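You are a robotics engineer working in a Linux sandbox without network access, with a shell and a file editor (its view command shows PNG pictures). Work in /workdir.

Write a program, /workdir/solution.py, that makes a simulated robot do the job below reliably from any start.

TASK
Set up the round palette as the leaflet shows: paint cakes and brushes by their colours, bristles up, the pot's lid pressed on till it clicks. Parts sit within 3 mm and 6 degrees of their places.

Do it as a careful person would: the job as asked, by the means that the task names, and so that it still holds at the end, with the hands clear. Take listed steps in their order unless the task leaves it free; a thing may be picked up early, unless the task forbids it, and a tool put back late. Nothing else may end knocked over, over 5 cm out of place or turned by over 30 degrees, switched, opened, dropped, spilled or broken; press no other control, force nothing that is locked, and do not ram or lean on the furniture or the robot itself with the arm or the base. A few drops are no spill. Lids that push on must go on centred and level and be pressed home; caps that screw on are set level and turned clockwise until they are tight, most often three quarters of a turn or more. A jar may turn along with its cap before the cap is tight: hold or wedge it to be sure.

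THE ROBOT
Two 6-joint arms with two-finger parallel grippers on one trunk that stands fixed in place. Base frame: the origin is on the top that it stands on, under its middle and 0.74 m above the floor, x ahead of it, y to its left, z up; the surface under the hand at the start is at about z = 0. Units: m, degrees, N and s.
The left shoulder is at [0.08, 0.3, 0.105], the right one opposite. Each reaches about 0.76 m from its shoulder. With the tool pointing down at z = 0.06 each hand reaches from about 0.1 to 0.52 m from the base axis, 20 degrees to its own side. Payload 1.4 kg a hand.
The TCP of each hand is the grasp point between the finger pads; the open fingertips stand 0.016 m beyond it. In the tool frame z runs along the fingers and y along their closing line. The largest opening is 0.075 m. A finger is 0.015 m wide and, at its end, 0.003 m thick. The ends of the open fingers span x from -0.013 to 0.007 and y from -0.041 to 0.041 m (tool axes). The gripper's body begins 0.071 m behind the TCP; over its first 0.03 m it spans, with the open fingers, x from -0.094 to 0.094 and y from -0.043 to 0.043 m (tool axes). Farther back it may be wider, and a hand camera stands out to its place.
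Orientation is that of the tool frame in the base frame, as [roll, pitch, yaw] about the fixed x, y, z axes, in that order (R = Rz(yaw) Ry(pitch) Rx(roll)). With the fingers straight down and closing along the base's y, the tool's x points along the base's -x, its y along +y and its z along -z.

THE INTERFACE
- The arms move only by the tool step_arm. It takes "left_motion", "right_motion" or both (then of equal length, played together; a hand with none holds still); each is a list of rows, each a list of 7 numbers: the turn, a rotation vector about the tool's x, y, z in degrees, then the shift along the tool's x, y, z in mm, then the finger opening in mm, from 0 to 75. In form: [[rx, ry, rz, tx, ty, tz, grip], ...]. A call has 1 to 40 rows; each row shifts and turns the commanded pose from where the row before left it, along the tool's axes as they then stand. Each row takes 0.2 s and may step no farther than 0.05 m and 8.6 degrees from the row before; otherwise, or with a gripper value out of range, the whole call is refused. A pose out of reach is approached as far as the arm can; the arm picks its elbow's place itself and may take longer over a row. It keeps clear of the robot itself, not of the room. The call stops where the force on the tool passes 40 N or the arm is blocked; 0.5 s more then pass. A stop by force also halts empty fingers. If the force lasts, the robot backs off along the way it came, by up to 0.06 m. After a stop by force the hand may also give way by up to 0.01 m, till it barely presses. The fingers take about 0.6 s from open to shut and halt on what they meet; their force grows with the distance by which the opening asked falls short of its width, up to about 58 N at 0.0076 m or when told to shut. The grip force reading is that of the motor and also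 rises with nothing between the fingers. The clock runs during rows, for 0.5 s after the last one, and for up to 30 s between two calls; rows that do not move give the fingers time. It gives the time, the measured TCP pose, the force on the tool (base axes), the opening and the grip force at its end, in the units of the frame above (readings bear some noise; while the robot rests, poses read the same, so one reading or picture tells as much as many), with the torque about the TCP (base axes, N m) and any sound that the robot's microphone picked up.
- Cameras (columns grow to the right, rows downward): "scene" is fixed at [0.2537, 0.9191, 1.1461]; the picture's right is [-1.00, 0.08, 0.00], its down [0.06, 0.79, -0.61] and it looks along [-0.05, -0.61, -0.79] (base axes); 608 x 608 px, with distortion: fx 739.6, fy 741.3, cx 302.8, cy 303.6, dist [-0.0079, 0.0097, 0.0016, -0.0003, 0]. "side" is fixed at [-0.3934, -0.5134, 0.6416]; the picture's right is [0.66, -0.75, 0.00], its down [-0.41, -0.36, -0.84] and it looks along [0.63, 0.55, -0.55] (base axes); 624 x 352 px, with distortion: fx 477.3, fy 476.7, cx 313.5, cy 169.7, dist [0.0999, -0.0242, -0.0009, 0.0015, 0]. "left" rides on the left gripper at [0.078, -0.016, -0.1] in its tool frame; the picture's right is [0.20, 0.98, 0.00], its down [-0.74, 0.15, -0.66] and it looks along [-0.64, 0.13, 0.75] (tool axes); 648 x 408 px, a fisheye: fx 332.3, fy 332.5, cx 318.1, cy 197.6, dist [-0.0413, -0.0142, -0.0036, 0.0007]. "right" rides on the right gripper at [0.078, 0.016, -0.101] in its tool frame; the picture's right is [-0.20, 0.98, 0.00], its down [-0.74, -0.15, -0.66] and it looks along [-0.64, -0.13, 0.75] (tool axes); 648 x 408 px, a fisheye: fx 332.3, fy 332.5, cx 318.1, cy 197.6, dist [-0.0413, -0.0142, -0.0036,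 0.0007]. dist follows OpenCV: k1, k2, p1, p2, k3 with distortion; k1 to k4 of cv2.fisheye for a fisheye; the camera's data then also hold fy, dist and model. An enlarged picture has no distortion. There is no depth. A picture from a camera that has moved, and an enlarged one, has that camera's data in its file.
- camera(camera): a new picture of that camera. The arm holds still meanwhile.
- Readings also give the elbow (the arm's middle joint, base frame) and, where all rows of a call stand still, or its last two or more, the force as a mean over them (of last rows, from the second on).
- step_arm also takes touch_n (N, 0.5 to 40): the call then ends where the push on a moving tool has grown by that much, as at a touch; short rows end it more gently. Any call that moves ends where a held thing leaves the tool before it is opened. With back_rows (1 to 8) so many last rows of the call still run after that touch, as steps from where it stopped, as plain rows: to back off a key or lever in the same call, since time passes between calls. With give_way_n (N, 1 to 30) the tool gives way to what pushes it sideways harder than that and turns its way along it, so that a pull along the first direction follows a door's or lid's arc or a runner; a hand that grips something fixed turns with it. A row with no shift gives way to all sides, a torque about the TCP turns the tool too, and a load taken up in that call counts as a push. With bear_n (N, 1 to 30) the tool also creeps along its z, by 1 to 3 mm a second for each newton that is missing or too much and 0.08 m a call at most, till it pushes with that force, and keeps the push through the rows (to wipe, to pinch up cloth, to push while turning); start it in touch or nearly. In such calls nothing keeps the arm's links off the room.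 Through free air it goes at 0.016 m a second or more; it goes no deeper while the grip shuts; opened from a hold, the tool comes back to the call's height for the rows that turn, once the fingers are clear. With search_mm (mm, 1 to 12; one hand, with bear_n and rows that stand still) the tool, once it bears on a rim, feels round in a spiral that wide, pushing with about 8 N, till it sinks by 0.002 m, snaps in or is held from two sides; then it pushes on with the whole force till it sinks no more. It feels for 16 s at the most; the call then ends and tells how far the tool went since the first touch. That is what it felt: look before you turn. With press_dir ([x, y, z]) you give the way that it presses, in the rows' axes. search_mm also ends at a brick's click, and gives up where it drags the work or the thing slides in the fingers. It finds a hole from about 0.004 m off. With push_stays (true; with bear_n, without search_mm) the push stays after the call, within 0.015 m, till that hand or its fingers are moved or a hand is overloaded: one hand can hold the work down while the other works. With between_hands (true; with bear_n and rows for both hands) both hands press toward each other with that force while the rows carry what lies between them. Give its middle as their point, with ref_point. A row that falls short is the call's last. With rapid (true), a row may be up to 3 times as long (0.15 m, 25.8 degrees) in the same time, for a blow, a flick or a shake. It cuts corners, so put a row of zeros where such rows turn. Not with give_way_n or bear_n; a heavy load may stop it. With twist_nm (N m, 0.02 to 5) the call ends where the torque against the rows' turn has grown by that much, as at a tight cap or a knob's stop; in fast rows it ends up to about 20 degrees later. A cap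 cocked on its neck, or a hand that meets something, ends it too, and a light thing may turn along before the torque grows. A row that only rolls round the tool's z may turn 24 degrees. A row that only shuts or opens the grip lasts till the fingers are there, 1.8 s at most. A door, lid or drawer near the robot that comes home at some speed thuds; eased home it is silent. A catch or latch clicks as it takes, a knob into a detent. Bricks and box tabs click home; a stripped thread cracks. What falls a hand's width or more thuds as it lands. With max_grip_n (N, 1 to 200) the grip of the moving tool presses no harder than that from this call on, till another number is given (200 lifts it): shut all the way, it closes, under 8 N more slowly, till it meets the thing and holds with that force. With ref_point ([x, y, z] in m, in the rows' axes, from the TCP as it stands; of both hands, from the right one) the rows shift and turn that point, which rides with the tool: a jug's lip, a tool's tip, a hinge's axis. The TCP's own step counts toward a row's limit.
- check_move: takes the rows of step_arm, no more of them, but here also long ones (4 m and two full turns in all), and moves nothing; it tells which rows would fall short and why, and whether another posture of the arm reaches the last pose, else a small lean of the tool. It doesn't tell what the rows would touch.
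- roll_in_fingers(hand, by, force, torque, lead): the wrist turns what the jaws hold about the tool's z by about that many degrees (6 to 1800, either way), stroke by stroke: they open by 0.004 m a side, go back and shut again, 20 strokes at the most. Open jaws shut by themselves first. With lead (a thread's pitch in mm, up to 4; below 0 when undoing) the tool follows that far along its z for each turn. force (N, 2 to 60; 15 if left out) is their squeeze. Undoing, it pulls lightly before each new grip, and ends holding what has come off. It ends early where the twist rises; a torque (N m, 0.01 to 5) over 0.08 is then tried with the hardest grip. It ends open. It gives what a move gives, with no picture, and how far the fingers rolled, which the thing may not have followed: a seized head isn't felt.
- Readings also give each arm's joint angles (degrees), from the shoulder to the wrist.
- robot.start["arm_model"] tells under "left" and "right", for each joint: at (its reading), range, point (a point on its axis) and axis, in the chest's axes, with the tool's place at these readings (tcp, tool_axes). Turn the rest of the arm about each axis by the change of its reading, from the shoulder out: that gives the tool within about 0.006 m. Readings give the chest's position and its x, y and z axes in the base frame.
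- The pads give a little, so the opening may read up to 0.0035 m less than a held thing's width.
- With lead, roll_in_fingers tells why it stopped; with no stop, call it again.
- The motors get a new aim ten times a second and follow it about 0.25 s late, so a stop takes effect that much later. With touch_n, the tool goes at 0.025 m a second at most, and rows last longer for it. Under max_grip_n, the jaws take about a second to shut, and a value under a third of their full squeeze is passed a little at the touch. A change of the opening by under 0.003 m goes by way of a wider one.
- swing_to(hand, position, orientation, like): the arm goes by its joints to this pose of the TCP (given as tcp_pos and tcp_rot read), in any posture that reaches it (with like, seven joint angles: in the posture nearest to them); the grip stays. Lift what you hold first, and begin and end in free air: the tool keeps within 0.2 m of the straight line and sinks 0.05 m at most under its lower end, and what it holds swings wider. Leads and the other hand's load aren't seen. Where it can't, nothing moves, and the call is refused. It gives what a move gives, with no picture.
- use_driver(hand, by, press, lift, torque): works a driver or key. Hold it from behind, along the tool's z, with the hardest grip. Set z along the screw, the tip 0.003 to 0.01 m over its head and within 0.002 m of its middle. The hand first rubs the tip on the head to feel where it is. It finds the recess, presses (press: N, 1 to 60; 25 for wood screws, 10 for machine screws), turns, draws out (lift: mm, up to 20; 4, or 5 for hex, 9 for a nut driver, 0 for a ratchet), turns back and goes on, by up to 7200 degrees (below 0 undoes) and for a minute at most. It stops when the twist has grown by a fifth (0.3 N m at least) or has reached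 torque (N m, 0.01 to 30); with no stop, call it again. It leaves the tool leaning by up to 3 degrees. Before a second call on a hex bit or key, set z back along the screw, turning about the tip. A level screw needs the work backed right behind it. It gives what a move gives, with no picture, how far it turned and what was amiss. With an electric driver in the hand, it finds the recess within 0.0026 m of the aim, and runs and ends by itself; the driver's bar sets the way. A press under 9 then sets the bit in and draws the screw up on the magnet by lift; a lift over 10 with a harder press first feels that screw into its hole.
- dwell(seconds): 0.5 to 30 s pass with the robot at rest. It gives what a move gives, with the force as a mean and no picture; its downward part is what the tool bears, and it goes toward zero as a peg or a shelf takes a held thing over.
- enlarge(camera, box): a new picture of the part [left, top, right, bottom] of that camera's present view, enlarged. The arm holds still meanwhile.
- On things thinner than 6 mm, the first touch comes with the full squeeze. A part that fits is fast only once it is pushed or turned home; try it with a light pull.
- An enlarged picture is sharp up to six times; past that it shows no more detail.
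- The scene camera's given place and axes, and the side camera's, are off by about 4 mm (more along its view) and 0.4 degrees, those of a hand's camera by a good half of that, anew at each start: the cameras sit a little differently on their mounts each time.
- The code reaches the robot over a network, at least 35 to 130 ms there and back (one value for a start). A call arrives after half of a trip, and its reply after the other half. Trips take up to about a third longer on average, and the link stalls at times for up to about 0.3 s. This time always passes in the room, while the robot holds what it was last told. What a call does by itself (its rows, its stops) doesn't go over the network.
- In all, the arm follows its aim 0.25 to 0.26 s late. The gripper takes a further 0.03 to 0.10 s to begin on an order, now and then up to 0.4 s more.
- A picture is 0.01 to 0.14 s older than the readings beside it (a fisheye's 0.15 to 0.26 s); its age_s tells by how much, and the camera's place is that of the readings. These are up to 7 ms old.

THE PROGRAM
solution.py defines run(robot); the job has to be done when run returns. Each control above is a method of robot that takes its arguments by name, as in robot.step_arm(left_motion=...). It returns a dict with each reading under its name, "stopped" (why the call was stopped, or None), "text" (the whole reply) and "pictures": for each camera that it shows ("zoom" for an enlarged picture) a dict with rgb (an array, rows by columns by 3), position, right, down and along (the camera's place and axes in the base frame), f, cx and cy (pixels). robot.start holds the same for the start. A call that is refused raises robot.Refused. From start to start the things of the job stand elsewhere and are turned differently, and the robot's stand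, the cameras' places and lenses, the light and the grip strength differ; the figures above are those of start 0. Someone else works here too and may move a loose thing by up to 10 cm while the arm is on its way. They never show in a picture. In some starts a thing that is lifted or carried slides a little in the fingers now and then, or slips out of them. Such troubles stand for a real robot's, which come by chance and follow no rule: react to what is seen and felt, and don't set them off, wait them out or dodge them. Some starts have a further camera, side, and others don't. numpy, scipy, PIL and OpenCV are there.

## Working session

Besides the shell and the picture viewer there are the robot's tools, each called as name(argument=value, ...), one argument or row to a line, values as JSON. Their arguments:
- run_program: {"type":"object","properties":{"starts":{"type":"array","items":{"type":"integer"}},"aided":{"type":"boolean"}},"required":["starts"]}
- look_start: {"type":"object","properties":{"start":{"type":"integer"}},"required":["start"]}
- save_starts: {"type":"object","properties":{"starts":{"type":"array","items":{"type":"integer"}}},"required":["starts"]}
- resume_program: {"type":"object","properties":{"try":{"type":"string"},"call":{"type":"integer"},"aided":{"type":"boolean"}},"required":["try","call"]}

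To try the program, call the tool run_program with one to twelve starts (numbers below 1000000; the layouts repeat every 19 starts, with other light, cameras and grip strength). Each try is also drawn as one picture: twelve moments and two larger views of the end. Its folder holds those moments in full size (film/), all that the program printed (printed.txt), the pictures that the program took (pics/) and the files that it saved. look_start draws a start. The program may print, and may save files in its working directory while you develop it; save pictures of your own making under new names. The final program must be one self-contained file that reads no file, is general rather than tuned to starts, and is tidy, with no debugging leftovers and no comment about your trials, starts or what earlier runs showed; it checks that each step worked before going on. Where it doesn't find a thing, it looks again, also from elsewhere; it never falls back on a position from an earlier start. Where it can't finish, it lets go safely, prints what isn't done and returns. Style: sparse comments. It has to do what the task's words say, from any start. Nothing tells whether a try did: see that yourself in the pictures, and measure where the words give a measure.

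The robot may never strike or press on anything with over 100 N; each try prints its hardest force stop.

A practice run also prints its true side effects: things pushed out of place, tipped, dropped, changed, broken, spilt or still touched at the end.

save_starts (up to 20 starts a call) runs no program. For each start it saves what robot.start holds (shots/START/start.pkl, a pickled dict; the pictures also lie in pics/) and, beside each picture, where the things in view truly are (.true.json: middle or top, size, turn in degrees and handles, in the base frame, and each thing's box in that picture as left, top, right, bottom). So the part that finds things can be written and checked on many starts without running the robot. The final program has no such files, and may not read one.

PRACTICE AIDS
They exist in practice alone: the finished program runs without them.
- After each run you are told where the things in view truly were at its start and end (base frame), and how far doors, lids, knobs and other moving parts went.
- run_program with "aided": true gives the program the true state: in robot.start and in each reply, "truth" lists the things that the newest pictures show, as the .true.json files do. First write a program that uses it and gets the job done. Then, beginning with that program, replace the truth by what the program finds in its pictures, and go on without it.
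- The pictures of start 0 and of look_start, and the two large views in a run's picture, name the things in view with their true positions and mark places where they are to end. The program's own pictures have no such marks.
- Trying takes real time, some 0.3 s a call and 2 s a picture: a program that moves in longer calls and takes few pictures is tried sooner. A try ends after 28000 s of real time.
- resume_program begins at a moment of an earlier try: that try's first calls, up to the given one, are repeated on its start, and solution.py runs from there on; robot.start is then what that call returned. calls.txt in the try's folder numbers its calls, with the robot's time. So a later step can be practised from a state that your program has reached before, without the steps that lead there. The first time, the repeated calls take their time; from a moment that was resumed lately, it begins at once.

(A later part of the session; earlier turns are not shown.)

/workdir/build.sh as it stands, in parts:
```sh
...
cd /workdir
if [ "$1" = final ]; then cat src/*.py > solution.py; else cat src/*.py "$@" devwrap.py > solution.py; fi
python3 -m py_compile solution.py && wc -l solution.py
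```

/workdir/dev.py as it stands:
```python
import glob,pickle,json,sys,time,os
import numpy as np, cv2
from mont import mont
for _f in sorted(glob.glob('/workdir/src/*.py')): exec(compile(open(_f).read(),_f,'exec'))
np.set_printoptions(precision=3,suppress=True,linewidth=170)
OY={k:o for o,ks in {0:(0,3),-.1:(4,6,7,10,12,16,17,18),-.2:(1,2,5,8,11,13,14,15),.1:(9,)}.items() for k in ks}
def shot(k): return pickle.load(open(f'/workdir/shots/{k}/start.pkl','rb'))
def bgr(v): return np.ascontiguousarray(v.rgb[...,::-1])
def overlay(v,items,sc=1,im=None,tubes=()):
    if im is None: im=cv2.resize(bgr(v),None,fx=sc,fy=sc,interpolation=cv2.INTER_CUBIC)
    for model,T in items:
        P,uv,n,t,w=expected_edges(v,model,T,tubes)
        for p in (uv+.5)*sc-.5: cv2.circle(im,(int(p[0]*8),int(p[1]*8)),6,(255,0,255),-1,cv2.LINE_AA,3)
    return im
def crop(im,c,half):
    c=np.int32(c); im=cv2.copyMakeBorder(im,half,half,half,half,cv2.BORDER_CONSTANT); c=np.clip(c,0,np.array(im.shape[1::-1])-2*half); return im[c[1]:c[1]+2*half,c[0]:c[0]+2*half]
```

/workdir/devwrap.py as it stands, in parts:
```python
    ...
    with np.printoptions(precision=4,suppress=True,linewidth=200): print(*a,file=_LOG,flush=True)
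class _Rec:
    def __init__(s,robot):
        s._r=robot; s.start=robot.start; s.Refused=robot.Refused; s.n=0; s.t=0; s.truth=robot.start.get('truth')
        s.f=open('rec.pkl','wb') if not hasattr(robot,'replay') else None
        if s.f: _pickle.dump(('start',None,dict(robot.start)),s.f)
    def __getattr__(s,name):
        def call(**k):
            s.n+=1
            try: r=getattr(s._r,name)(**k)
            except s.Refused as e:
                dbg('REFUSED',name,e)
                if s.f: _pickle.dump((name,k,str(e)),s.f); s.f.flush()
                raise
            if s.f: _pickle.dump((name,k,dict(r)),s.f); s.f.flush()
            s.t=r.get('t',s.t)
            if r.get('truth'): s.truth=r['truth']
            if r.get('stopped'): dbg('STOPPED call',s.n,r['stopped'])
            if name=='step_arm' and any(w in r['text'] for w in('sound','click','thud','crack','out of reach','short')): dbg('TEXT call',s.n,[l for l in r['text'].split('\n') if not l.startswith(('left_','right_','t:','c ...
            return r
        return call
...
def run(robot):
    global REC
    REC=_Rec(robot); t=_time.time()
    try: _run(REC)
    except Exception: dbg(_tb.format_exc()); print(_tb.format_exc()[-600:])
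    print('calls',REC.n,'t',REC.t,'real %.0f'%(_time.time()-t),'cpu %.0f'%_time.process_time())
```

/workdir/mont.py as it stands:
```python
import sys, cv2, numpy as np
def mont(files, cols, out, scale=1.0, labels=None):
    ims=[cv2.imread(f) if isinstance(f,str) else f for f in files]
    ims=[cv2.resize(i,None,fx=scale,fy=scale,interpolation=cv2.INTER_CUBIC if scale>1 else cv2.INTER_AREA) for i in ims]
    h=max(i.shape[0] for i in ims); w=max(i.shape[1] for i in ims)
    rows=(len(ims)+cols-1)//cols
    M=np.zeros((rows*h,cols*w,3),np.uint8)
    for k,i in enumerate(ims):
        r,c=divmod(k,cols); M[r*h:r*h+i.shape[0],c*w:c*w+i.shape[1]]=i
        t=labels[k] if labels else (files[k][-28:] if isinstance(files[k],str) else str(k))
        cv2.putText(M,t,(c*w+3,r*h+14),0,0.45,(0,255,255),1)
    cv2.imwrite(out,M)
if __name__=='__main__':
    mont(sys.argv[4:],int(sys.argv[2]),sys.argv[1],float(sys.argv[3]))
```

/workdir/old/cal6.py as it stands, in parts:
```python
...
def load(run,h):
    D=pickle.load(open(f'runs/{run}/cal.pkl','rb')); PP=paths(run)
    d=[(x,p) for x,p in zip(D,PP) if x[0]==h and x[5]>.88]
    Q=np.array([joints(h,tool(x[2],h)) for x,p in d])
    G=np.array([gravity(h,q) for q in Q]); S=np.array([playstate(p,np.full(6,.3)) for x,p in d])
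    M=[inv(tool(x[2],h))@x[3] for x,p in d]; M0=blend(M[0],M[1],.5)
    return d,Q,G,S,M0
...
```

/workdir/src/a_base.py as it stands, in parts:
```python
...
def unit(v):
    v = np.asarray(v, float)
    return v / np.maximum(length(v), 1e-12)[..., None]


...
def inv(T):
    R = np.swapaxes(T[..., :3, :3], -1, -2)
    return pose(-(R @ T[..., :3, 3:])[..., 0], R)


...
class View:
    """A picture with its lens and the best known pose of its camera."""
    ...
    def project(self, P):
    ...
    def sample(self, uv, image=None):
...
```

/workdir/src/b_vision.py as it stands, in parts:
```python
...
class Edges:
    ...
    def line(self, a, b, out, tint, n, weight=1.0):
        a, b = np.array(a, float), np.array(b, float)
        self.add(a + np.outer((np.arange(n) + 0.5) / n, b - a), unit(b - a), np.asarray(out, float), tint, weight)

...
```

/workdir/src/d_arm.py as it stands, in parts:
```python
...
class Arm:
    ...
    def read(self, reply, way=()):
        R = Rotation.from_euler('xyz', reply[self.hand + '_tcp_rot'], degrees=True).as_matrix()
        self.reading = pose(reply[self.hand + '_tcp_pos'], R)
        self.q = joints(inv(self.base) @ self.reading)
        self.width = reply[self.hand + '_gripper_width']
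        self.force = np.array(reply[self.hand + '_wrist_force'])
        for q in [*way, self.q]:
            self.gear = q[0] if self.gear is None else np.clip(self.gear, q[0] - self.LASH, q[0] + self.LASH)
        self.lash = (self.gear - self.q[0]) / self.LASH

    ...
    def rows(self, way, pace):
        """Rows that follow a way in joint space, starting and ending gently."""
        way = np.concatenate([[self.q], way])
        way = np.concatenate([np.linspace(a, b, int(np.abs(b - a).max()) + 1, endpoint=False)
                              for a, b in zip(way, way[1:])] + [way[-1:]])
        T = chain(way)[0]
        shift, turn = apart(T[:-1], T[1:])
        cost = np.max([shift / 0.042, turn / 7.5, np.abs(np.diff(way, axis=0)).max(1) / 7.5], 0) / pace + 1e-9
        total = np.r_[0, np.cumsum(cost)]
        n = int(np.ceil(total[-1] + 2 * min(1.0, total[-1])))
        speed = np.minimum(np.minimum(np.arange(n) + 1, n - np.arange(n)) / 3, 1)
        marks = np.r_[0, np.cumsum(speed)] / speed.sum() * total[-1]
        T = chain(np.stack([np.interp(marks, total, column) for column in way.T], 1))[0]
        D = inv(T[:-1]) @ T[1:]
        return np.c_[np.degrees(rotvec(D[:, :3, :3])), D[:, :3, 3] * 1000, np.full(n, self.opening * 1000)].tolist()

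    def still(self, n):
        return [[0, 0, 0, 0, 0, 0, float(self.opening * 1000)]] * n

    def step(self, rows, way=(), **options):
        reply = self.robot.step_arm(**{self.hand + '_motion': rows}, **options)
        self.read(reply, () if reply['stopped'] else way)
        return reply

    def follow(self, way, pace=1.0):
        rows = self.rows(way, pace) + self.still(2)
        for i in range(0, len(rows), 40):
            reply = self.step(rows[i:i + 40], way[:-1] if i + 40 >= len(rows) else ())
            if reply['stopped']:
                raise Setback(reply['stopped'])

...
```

```bash
cd /workdir && cat runs/007_start4/dev.log | cut -c1-150 | head -130; ls -la runs/007_start4; du -sh runs; df -h /workdir | tail -1
```

```text
palette [ 0.3206 -0.095   0.022 ] 0.07622082664542458 board [ 0.02    0.0006 -0.01  ] 0.09012006948704462
  fit 0.98 395 [ -9.2218  -5.2342 -12.0839  -0.9091   5.1057  -2.0302]
  fit 0.97 453 [-1.4063  7.5132  3.2151  0.4697 -0.0388  0.057 ]
  fit 0.96 415 [ 4.6251 -2.526   2.8926  0.0443 -0.1037 -0.1141]
  fit 0.90 391 [-0.7233 -1.0222 -0.295  -0.1716  0.0925 -0.0832]
  fit 0.95 369 [-1.1869  0.4479  0.0673 -0.0553  0.0019  0.0871]
  fit 0.95 400 [-0.6379  1.4246  0.301  -0.0408 -0.054   0.1934]
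  fit 0.95 413 [ 0.8625 -1.4097 -0.0911  0.0723 -0.0332 -0.2244]
  fit 0.96 378 [ 1.835  -0.0873 -0.3287  0.0499 -0.2943 -0.0923]
  fit 0.95 432 [-0.677   0.1515 -0.249  -0.0979 -0.0966  0.154 ]
  fit 0.95 405 [ 0.7674  0.9127  0.5062  0.0528  0.0159 -0.0057]
right [[-0.0111 -0.0034 -0.0032 -0.0011 -0.0121 -0.0014]
 [ 0.0047  0.0022 -0.0031  0.0013  0.0006  0.0012]
 [-0.11   -0.0416  0.1026 -3.4112 -0.868  -2.4152]
 [-0.      0.0408 -0.0065  0.1431  0.1788 -0.001 ]
 [ 0.0824 -0.      0.      0.0331  0.1728 -0.0382]
 [-0.0317 -0.0167  0.0596  0.0208 -0.0261  0.013 ]]
  fit 0.00 0 [-0.  0.  0.  0.  0.  0.]
  fit 0.00 0 [-0.  0.  0.  0.  0.  0.]
no outlook [ 0.192 -0.326  0.02 ]
  fit 0.87 96 [-2.2135  1.3958  0.1427  0.1397  0.1526  0.1762]
  fit 0.96 407 [ 0.0823 -0.2271  0.2925 -0.0534  0.0193 -0.0221]
  fit 0.98 158 [ 0.6877 -0.6611  0.0276 -0.0282 -0.2072  0.0249]
  fit 0.98 32 [ 1.0065 -0.6562 -0.2012  0.1455  0.011  -0.0504]
  fit 0.96 39 [ 0.0879 -0.1244 -0.348   0.1323  0.0726  0.1046]
  fit 0.00 0 [-0.  0.  0.  0.  0.  0.]
  fit 0.93 61 [ 0.3926  0.8231  0.1828 -0.0822  0.1923 -0.297 ]
  fit 0.89 26 [ 0.6862 -0.2244 -0.5692  0.0521 -0.0758  0.1815]
  fit 0.00 0 [-0.  0.  0.  0.  0.  0.]
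  fit 0.93 336 [ 0.1334  0.6528  0.0891  0.0384 -0.1202  0.0021]
  fit 0.00 0 [-0.  0.  0.  0.  0.  0.]
right [[-0.0107 -0.0044 -0.0018 -0.0043 -0.0102 -0.0004]
 [ 0.0047  0.0022 -0.0031  0.0016  0.0005  0.0017]
 [-0.0329 -0.1365  0.3758 -3.7235 -0.8889 -2.2388]
 [-0.      0.0319 -0.0096  0.1685  0.1395 -0.0011]
 [ 0.0885 -0.0001  0.0002  0.0206  0.1396 -0.0436]
 [ 0.0184 -0.0195  0.0371  0.0142  0.0172  0.0018]]
  fit 0.98 430 [-4.3403 -4.7617 10.4392 -1.8172 -0.2045  0.0042]
  fit 0.96 403 [-3.352  -4.6228  3.054  -1.0389  0.2306  0.233 ]
  fit 0.98 484 [-0.2987 -0.0477  0.4597  0.1103 -0.016   0.3019]
  fit 0.99 408 [2.6793 2.258  0.3669 0.1306 0.0072 0.257 ]
  fit 0.98 384 [-0.7442 -0.6576 -0.5629 -0.0114 -0.1569 -0.0415]
  fit 0.94 423 [-0.4964  0.4076 -0.3958  0.0267 -0.0246 -0.0367]
  fit 0.96 412 [ 0.7704  0.554  -0.26    0.0296 -0.0118  0.1029]
  fit 0.96 403 [ 1.361  -0.1411 -0.3264 -0.0497  0.0722  0.1295]
  fit 0.98 360 [-0.4934 -0.5666  0.5089 -0.1336 -0.0043 -0.0941]
  fit 0.98 448 [ 0.7532  0.0012  0.379  -0.1016 -0.0601  0.066 ]
left [[ 0.0102 -0.0044 -0.0039  0.0041 -0.0153 -0.    ]
 [-0.0004  0.0002  0.0023 -0.0019 -0.0019  0.001 ]
 [-0.0036  0.2223  0.4062  1.6374 -0.5781  0.3922]
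 [-0.      0.034   0.0011  0.1581  0.1717 -0.0004]
 [ 0.0904  0.0001  0.0002  0.1121  0.076  -0.0143]
 [ 0.0186 -0.0309  0.0737  0.0386  0.0086 -0.0138]]
no outlook [0.154 0.338 0.015]
no outlook [0.154 0.338 0.015]
  fit 0.00 0 [-0.  0.  0.  0.  0.  0.]
  fit 0.00 0 [-0.  0.  0.  0.  0.  0.]
no outlook [0.139 0.079 0.008]
  fit 0.98 148 [-2.5182 -0.9398 -1.2795  0.0125  0.1481 -0.316 ]
  fit 0.00 0 [-0.  0.  0.  0.  0.  0.]
  fit 1.00 94 [ 1.1257  0.3494 -0.1634 -0.1772 -0.108  -0.2184]
no outlook [0.142 0.17  0.008]
  fit 0.96 169 [ 1.486   1.5215 -0.6004  0.1786  0.0281  0.1204]
no outlook [0.149 0.264 0.008]
no outlook [0.149 0.264 0.008]
  fit 0.98 133 [-0.1358 -0.6779 -0.3737 -0.0957 -0.0269 -0.1132]
  fit 0.95 112 [ 0.0142 -0.1493  0.3072 -0.0217 -0.2499  0.0757]
  fit 0.00 0 [-0.  0.  0.  0.  0.  0.]
  fit 0.97 35 [ 0.4134  0.5983 -0.0844 -0.0536 -0.0529 -0.0797]
  fit 0.99 97 [-0.9704 -1.3489 -0.4453 -0.0905  0.2234 -0.2589]
  fit 0.00 0 [-0.  0.  0.  0.  0.  0.]
left [[ 0.0109 -0.0041 -0.0031  0.0045 -0.0164 -0.0006]
 [-0.0005  0.0002  0.0024 -0.0013 -0.0019  0.0008]
 [-0.0506  0.0452  0.2634  1.4882 -0.5589  0.2919]
 [-0.      0.0507  0.0574  0.1988  0.1731  0.0002]
 [ 0.053   0.      0.0001  0.1121  0.0895  0.0069]
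 [ 0.0096 -0.0448 -0.003  -0.0071  0.0267  0.012 ]]
total 12284
drwxr-xr-x  4 agent agent     4096 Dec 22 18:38 .
drwxr-xr-x 13 agent agent     4096 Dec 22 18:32 ..
-rw-r--r--  1 agent agent     2047 Jan  1  1970 calls.txt
-rw-r--r--  1 agent agent     4233 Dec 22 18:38 dev.log
drwxr-xr-x  2 agent agent     4096 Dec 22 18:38 film
-rw-r--r--  1 agent agent  1249605 Jan  1  1970 film.png
-rw-r--r--  1 agent agent 11238605 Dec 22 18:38 out.pkl
drwxr-xr-x  2 agent agent     4096 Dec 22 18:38 pics
-rw-r--r--  1 agent agent       34 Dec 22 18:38 printed.txt
-rw-r--r--  1 agent agent    53186 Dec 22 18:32 solution.py
678M	runs
/dev/vda        252G  2.1G   80G   3% /
```

```bash
cd /workdir && ls runs/007_start4/pics | head -8; ls runs/007_start4/pics | wc -l; head -12 runs/007_start4/calls.txt; cat runs/007_start4/pics/$(ls runs/007_start4/pics | grep json | sed -n 8p) | cut -c1-600
```

```text
000_left.json
000_left.png
000_right.json
000_right.png
000_scene.json
000_scene.png
000_side.json
000_side.png
134
1 3.9 s step_arm
2 7.3 s step_arm
3 7.3 s camera
4 7.4 s camera
5 8.0 s enlarge
6 8.2 s enlarge
7 8.4 s camera
8 12.5 s step_arm
9 12.5 s camera
10 21.2 s step_arm
11 21.3 s camera
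12 27.5 s step_arm
{"position": [-0.9843, 1.5899, 0.9654], "right": [-0.8005, -0.5993, 0.0], "down": [-0.2303, 0.3076, -0.9232], "along": [0.5533, -0.7391, -0.3842], "f": 1606.5, "cx": 337.2, "cy": 137.0, "age_s": 0.047}
```

```bash
cd /workdir && python3 - <<'E'
s=open('devwrap.py').read()
s=s.replace("class _Rec:","def _lean(r):\n    r=dict(r); r['pictures']={c:{k:v for k,v in p.items() if k!='rgb'} for c,p in (r.get('pictures') or {}).items()}; return r\nclass _Rec:")
s=s.replace("dict(robot.start)),s.f)","_lean(robot.start)),s.f)").replace("(name,k,dict(r))","(name,k,_lean(r))")
open('devwrap.py','w').write(s)
s=open('src/d_arm.py').read()
s=s.replace("""        for q in [*way, self.q]:
            self.gear = q[0] if self.gear is None else np.clip(self.gear, q[0] - self.LASH, q[0] + self.LASH)
""","""        yaws = np.array([q[0] for q in way] or [self.q[0]])
        gone = np.cumsum(np.abs(np.diff(yaws, prepend=yaws[0])) + 1e-9)
        for yaw in yaws + (self.q[0] - yaws[-1]) * gone / gone[-1]:
            self.gear = yaw if self.gear is None else np.clip(self.gear, yaw - self.LASH, yaw + self.LASH)
""")
s=s.replace("""        rows = self.rows(way, pace) + self.still(2)
        for i in range(0, len(rows), 40):
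            reply = self.step(rows[i:i + 40], way[:-1] if i + 40 >= len(rows) else ())
""","""        way = np.concatenate([[self.q], way])
        rows = self.rows(way, pace) + self.still(2)
        for i in range(0, len(rows), 40):
            reply = self.step(rows[i:i + 40], way if i + 40 >= len(rows) else ())
""")
s=s.replace('''gently."""
        way = np.concatenate([[self.q], way])
''','''gently."""
''')
open('src/d_arm.py','w').write(s)
E
cat >> dev.py <<'E'
def picfile(run,n):
    f=glob.glob(f'/workdir/runs/{run}/pics/{n:03d}_*.png')[0]; p=json.load(open(f[:-3]+'json')); p['rgb']=cv2.imread(f)[...,::-1].copy(); return p
def records(run):
    f=open(f'/workdir/runs/{run}/rec.pkl','rb'); L=[]
    while True:
        try: L.append(pickle.load(f))
        except EOFError: return L
class End(BaseException): pass
class Replay:
    replay=True
    class Refused(Exception): pass
    def __init__(s,run,upto=10**9):
        s.run=run; s.L=records(run); s.n=0; s.upto=upto; s.files=sorted((f for f in glob.glob(f'/workdir/runs/{run}/pics/*.png') if not os.path.basename(f).startswith('000_')),key=lambda f:int(os.path.basename(f).split('_')[0])); s.k=0
        s.start=s.L[0][2]
        for c,p in s.start['pictures'].items(): p['rgb']=cv2.imread(f'/workdir/runs/{run}/pics/000_{c}.png')[...,::-1].copy()
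    def __getattr__(s,name):
        def call(**k):
            s.n+=1
            if s.n>=len(s.L) or s.n>s.upto: raise End('end of record at %d'%s.n)
            nm,kk,r=s.L[s.n]
            if nm!=name or set(kk)!=set(k): raise End('diverged at %d: %s vs %s'%(s.n,nm,name))
            if isinstance(r,str): raise s.Refused(r)
            r=dict(r); r['pictures']={c:dict(p) for c,p in r['pictures'].items()}
            for p in r['pictures'].values(): p['rgb']=cv2.imread(s.files[s.k])[...,::-1].copy(); s.k+=1
            return r
        return call
E
cat > /tmp/a.py <<'E'
import sys; sys.path.insert(0,'/workdir')
from dev import *
ims=[]
for run in('007_start9','007_start4'):
    out,pal,board=pickle.load(open(f'runs/{run}/out.pkl','rb'))
    for t,h,T,free,n in out:
        p=picfile(run,n); v=View(p); v.T=T
        if not v.model: 
            im=bgr(v); ims.append(im); print(run,n,t['name'],t['tilt'])
mont(ims[:20],5,'v/a.png',.5)
E
python3 /tmp/a.py
```

```text
Traceback (most recent call last):
  File "/tmp/a.py", line 7, in <module>
    p=picfile(run,n); v=View(p); v.T=T
  File "/workdir/dev.py", line 18, in picfile
    f=glob.glob(f'/workdir/runs/{run}/pics/{n:03d}_*.png')[0]; p=json.load(open(f[:-3]+'json')); p['rgb']=cv2.imread(f)[...,::-1].copy(); return p
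      ~~~~~~~~~~~~~~~~~~~~~~~~~~~~~~~~~~~~~~~~~~~~~~~~~~~~^^^
IndexError: list index out of range
```

View /workdir/v/a.png

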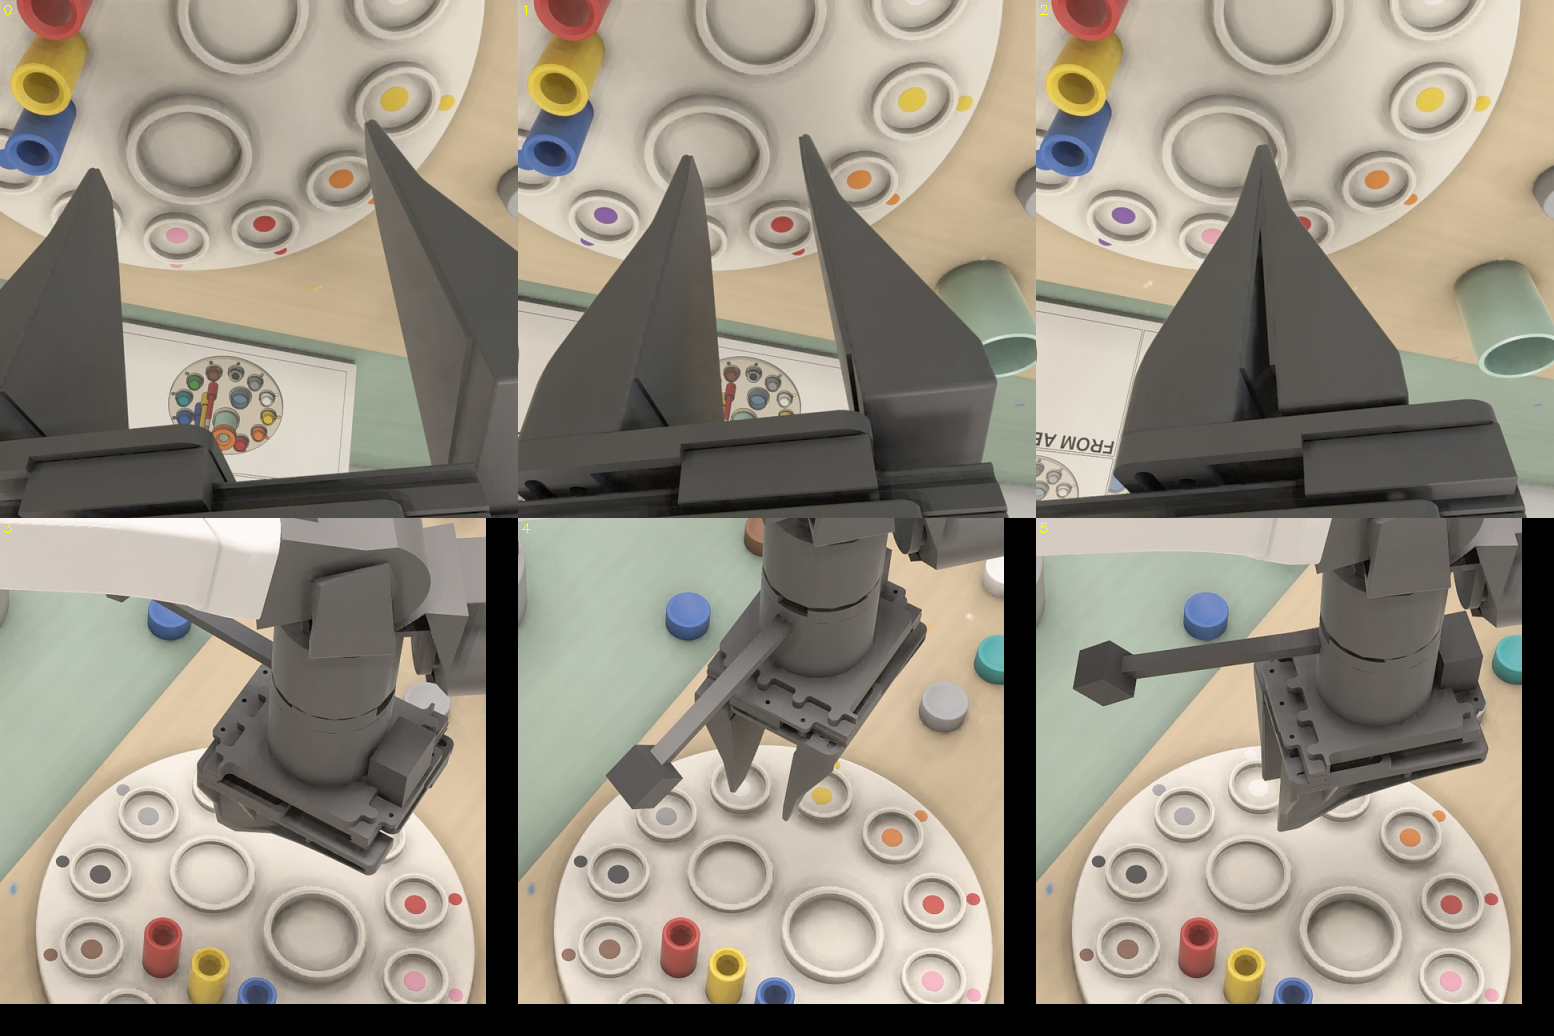

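```bash
cd /workdir && python3 - <<'E'
s=open('dev.py').read()
s=s.replace("def picfile(run,n):\n","def picfile(run,n):\n    n=sum(l.split()[-1] in('camera','enlarge') for l in open(f'/workdir/runs/{run}/calls.txt').readlines()[:n])\n")
open('dev.py','w').write(s)
E
python3 /tmp/a.py | tr '\n' ';'
```

```text
Traceback (most recent call last):
  File "/tmp/a.py", line 7, in <module>
    p=picfile(run,n); v=View(p); v.T=T
  File "/workdir/dev.py", line 19, in picfile
    f=glob.glob(f'/workdir/runs/{run}/pics/{n:03d}_*.png')[0]; p=json.load(open(f[:-3]+'json')); p['rgb']=cv2.imread(f)[...,::-1].copy(); return p
      ~~~~~~~~~~~~~~~~~~~~~~~~~~~~~~~~~~~~~~~~~~~~~~~~~~~~^^^
IndexError: list index out of range
```

View /workdir/v/a.png

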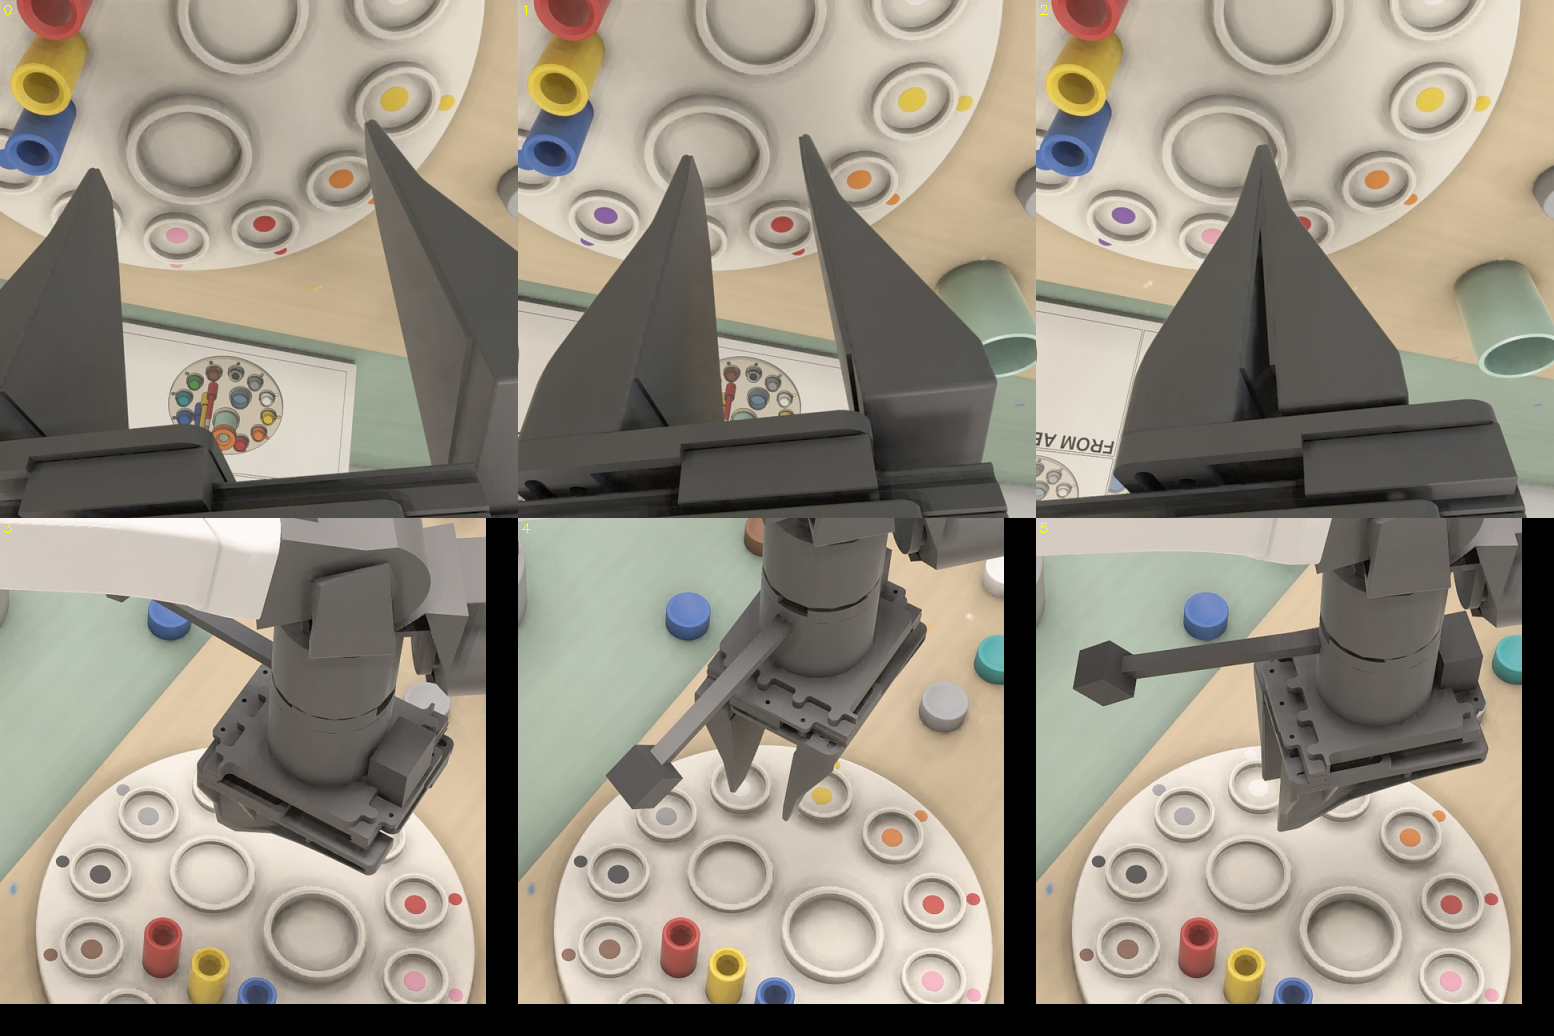

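```bash
cd /workdir && ls runs/007_start9/pics | grep png | tr '\n' ' '; grep -c -E "camera|enlarge" runs/007_start9/calls.txt; du -sh runs/007_start9/pics; head -30 runs/007_start9/calls.txt | tr '\n' ';'
```

```text
000_left.png 000_right.png 000_scene.png 000_side.png 004_scene.png 005_side.png 006_zoom.png 007_zoom.png 011_scene.png 012_side.png 013_zoom.png 014_zoom.png 015_scene.png 016_side.png 018_right.png 021_right.png 023_right.png 026_right.png 027_zoom.png 029_right.png 032_right.png 034_right.png 037_right.png 039_right.png 042_right.png 044_right.png 047_right.png 049_right.png 050_zoom.png 053_right.png 055_right.png 056_zoom.png 059_right.png 061_right.png 062_zoom.png 065_right.png 067_right.png 068_zoom.png 071_right.png 072_zoom.png 074_right.png 075_zoom.png 078_right.png 079_zoom.png 081_right.png 082_zoom.png 085_right.png 086_zoom.png 090_left.png 093_left.png 096_left.png 098_left.png 099_zoom.png 102_left.png 105_left.png 107_left.png 109_left.png 112_left.png 114_left.png 116_left.png 117_zoom.png 120_left.png 122_left.png 123_zoom.png 125_left.png 128_left.png 129_zoom.png 131_left.png 133_left.png 134_zoom.png 137_left.png 139_left.png 140_zoom.png 142_left.png 145_left.png 146_zoom.png 148_left.png 150_left.png 151_zoom.png 153_left.png 156_left.png 157_zoom.png 159_left.png 161_left.png 162_zoom.png 165_left.png 166_zoom.png 83
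31M	runs/007_start9/pics
1 3.0 s step_arm;2 6.4 s step_arm;3 6.5 s camera;4 6.6 s camera;5 7.3 s enlarge;6 7.5 s enlarge;7 8.9 s step_arm;8 11.5 s step_arm;9 11.6 s camera;10 11.7 s camera;11 12.4 s enlarge;12 12.6 s enlarge;13 12.8 s camera;14 13.2 s camera;15 17.1 s step_arm;16 17.1 s camera;17 23.2 s step_arm;18 23.3 s camera;19 27.0 s step_arm;20 27.1 s camera;21 33.0 s step_arm;22 33.1 s camera;23 33.4 s enlarge;24 36.8 s step_arm;25 36.9 s camera;26 39.4 s step_arm;27 39.5 s camera;28 42.4 s step_arm;29 42.5 s camera;30 47.1 s step_arm;
```

```bash
cd /workdir && python3 - <<'E'
s=open('dev.py').read()
s=s.replace("f=glob.glob(f'/workdir/runs/{run}/pics/{n:03d}_*.png')[0];","f=sorted((f for f in glob.glob(f'/workdir/runs/{run}/pics/*.png') if '/000_' not in f),key=lambda f:int(os.path.basename(f).split('_')[0]))[n-1];")
open('dev.py','w').write(s)
E
rm v/a.png; python3 /tmp/a.py | tr '\n' ';'
```

```text
007_start9 42 paint cake 32;007_start9 47 paint cake 40;007_start9 52 paint cake 0;007_start9 57 round brush 90;007_start9 60 round brush 90;007_start9 63 round brush 90;007_start9 66 round brush 90;007_start9 69 round brush 90;007_start9 72 round brush 90;007_start9 97 paint cake 0;007_start9 102 paint cake 0;007_start9 107 paint cake 0;007_start9 112 paint cake 0;007_start9 117 paint cake 0;007_start9 122 paint cake 33;007_start9 127 paint cake 0;007_start9 132 paint cake 0;007_start9 137 rinsing pot 0;007_start9 140 rinsing pot 0;007_start4 41 paint cake 0;007_start4 46 round brush 90;007_start4 49 round brush 90;007_start4 52 round brush 90;007_start4 55 round brush 90;007_start4 58 round brush 90;007_start4 61 round brush 90;007_start4 86 paint cake 0;007_start4 103 paint cake 0;007_start4 108 rinsing pot 0;007_start4 111 rinsing pot 0;
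```

View /workdir/v/a.png

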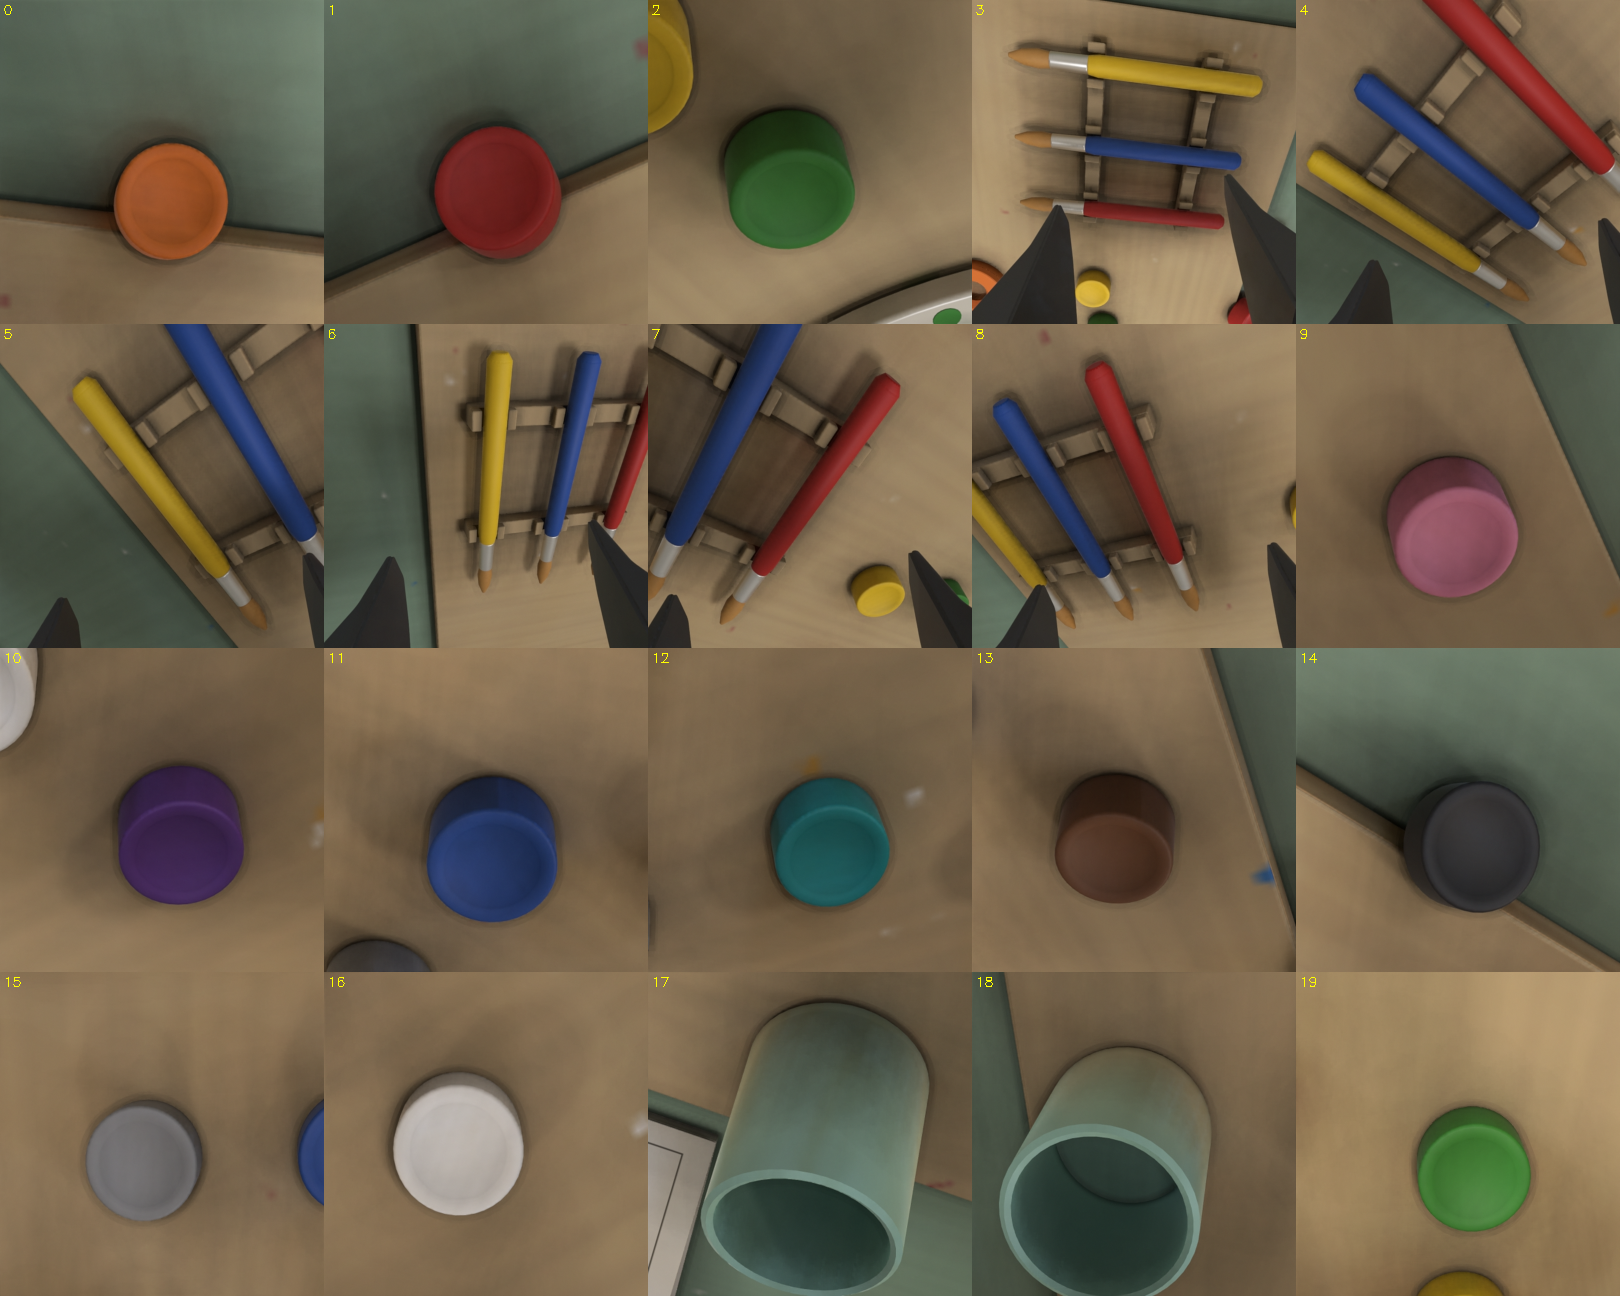

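```bash
cd /workdir && cat > /tmp/a.py <<'E'
import sys; sys.path.insert(0,'/workdir')
from dev import *
ims=[]
for run,ns in(('007_start9',(57,66,69)),('007_start4',(46,49,55))):
    out,pal,board=pickle.load(open(f'runs/{run}/out.pkl','rb'))
    for t,h,T,free,n in out:
        if n in ns:
            v=View(picfile(run,n)); v.T=inv(pal)@T; c=np.array(t['centre'])-[.313,.008+OY[int(run[9:])],.022]
            side=unit(np.cross(X,v.eye-c)); s=.00012
            P=c+np.arange(-.09,.09,s)[None,:,None]*X+np.arange(-.012,.012,s)[:,None,None]*side
            im=(255*(v.sample(v.project(P),v.rgb.astype(np.float32))/255)**.7).astype(np.uint8)[...,::-1].copy()
            for x in np.arange(-.09,.09,.01): i=int((x+.09)/s+.5); cv2.line(im,(i,0),(i,14),(255,255,0)); cv2.putText(im,'%d'%round(x*1e3),(i+2,25),0,.4,(0,0,0))
            for y in(-.006,.006): 
                for x in range(0,1500,60): cv2.line(im,(x,int((y+.012)/s)),(x+10,int((y+.012)/s)),(255,0,255))
            ims.append(im); print(n,c,v.eye-c)
cv2.imwrite('v/a.png',np.concatenate(ims))
E
python3 /tmp/a.py
```

```text
57 [-0.026 -0.36   0.006] [-0.004 -0.047  0.202]
66 [-0.026 -0.406  0.006] [-0.112 -0.06   0.18 ]
69 [-0.026 -0.314  0.006] [-0.098 -0.09   0.168]
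46 [-0.026 -0.36   0.006] [0.062 0.124 0.166]
49 [-0.026 -0.36   0.006] [-0.008 -0.019  0.213]
55 [-0.026 -0.406  0.006] [-0.139  0.089  0.154]
```

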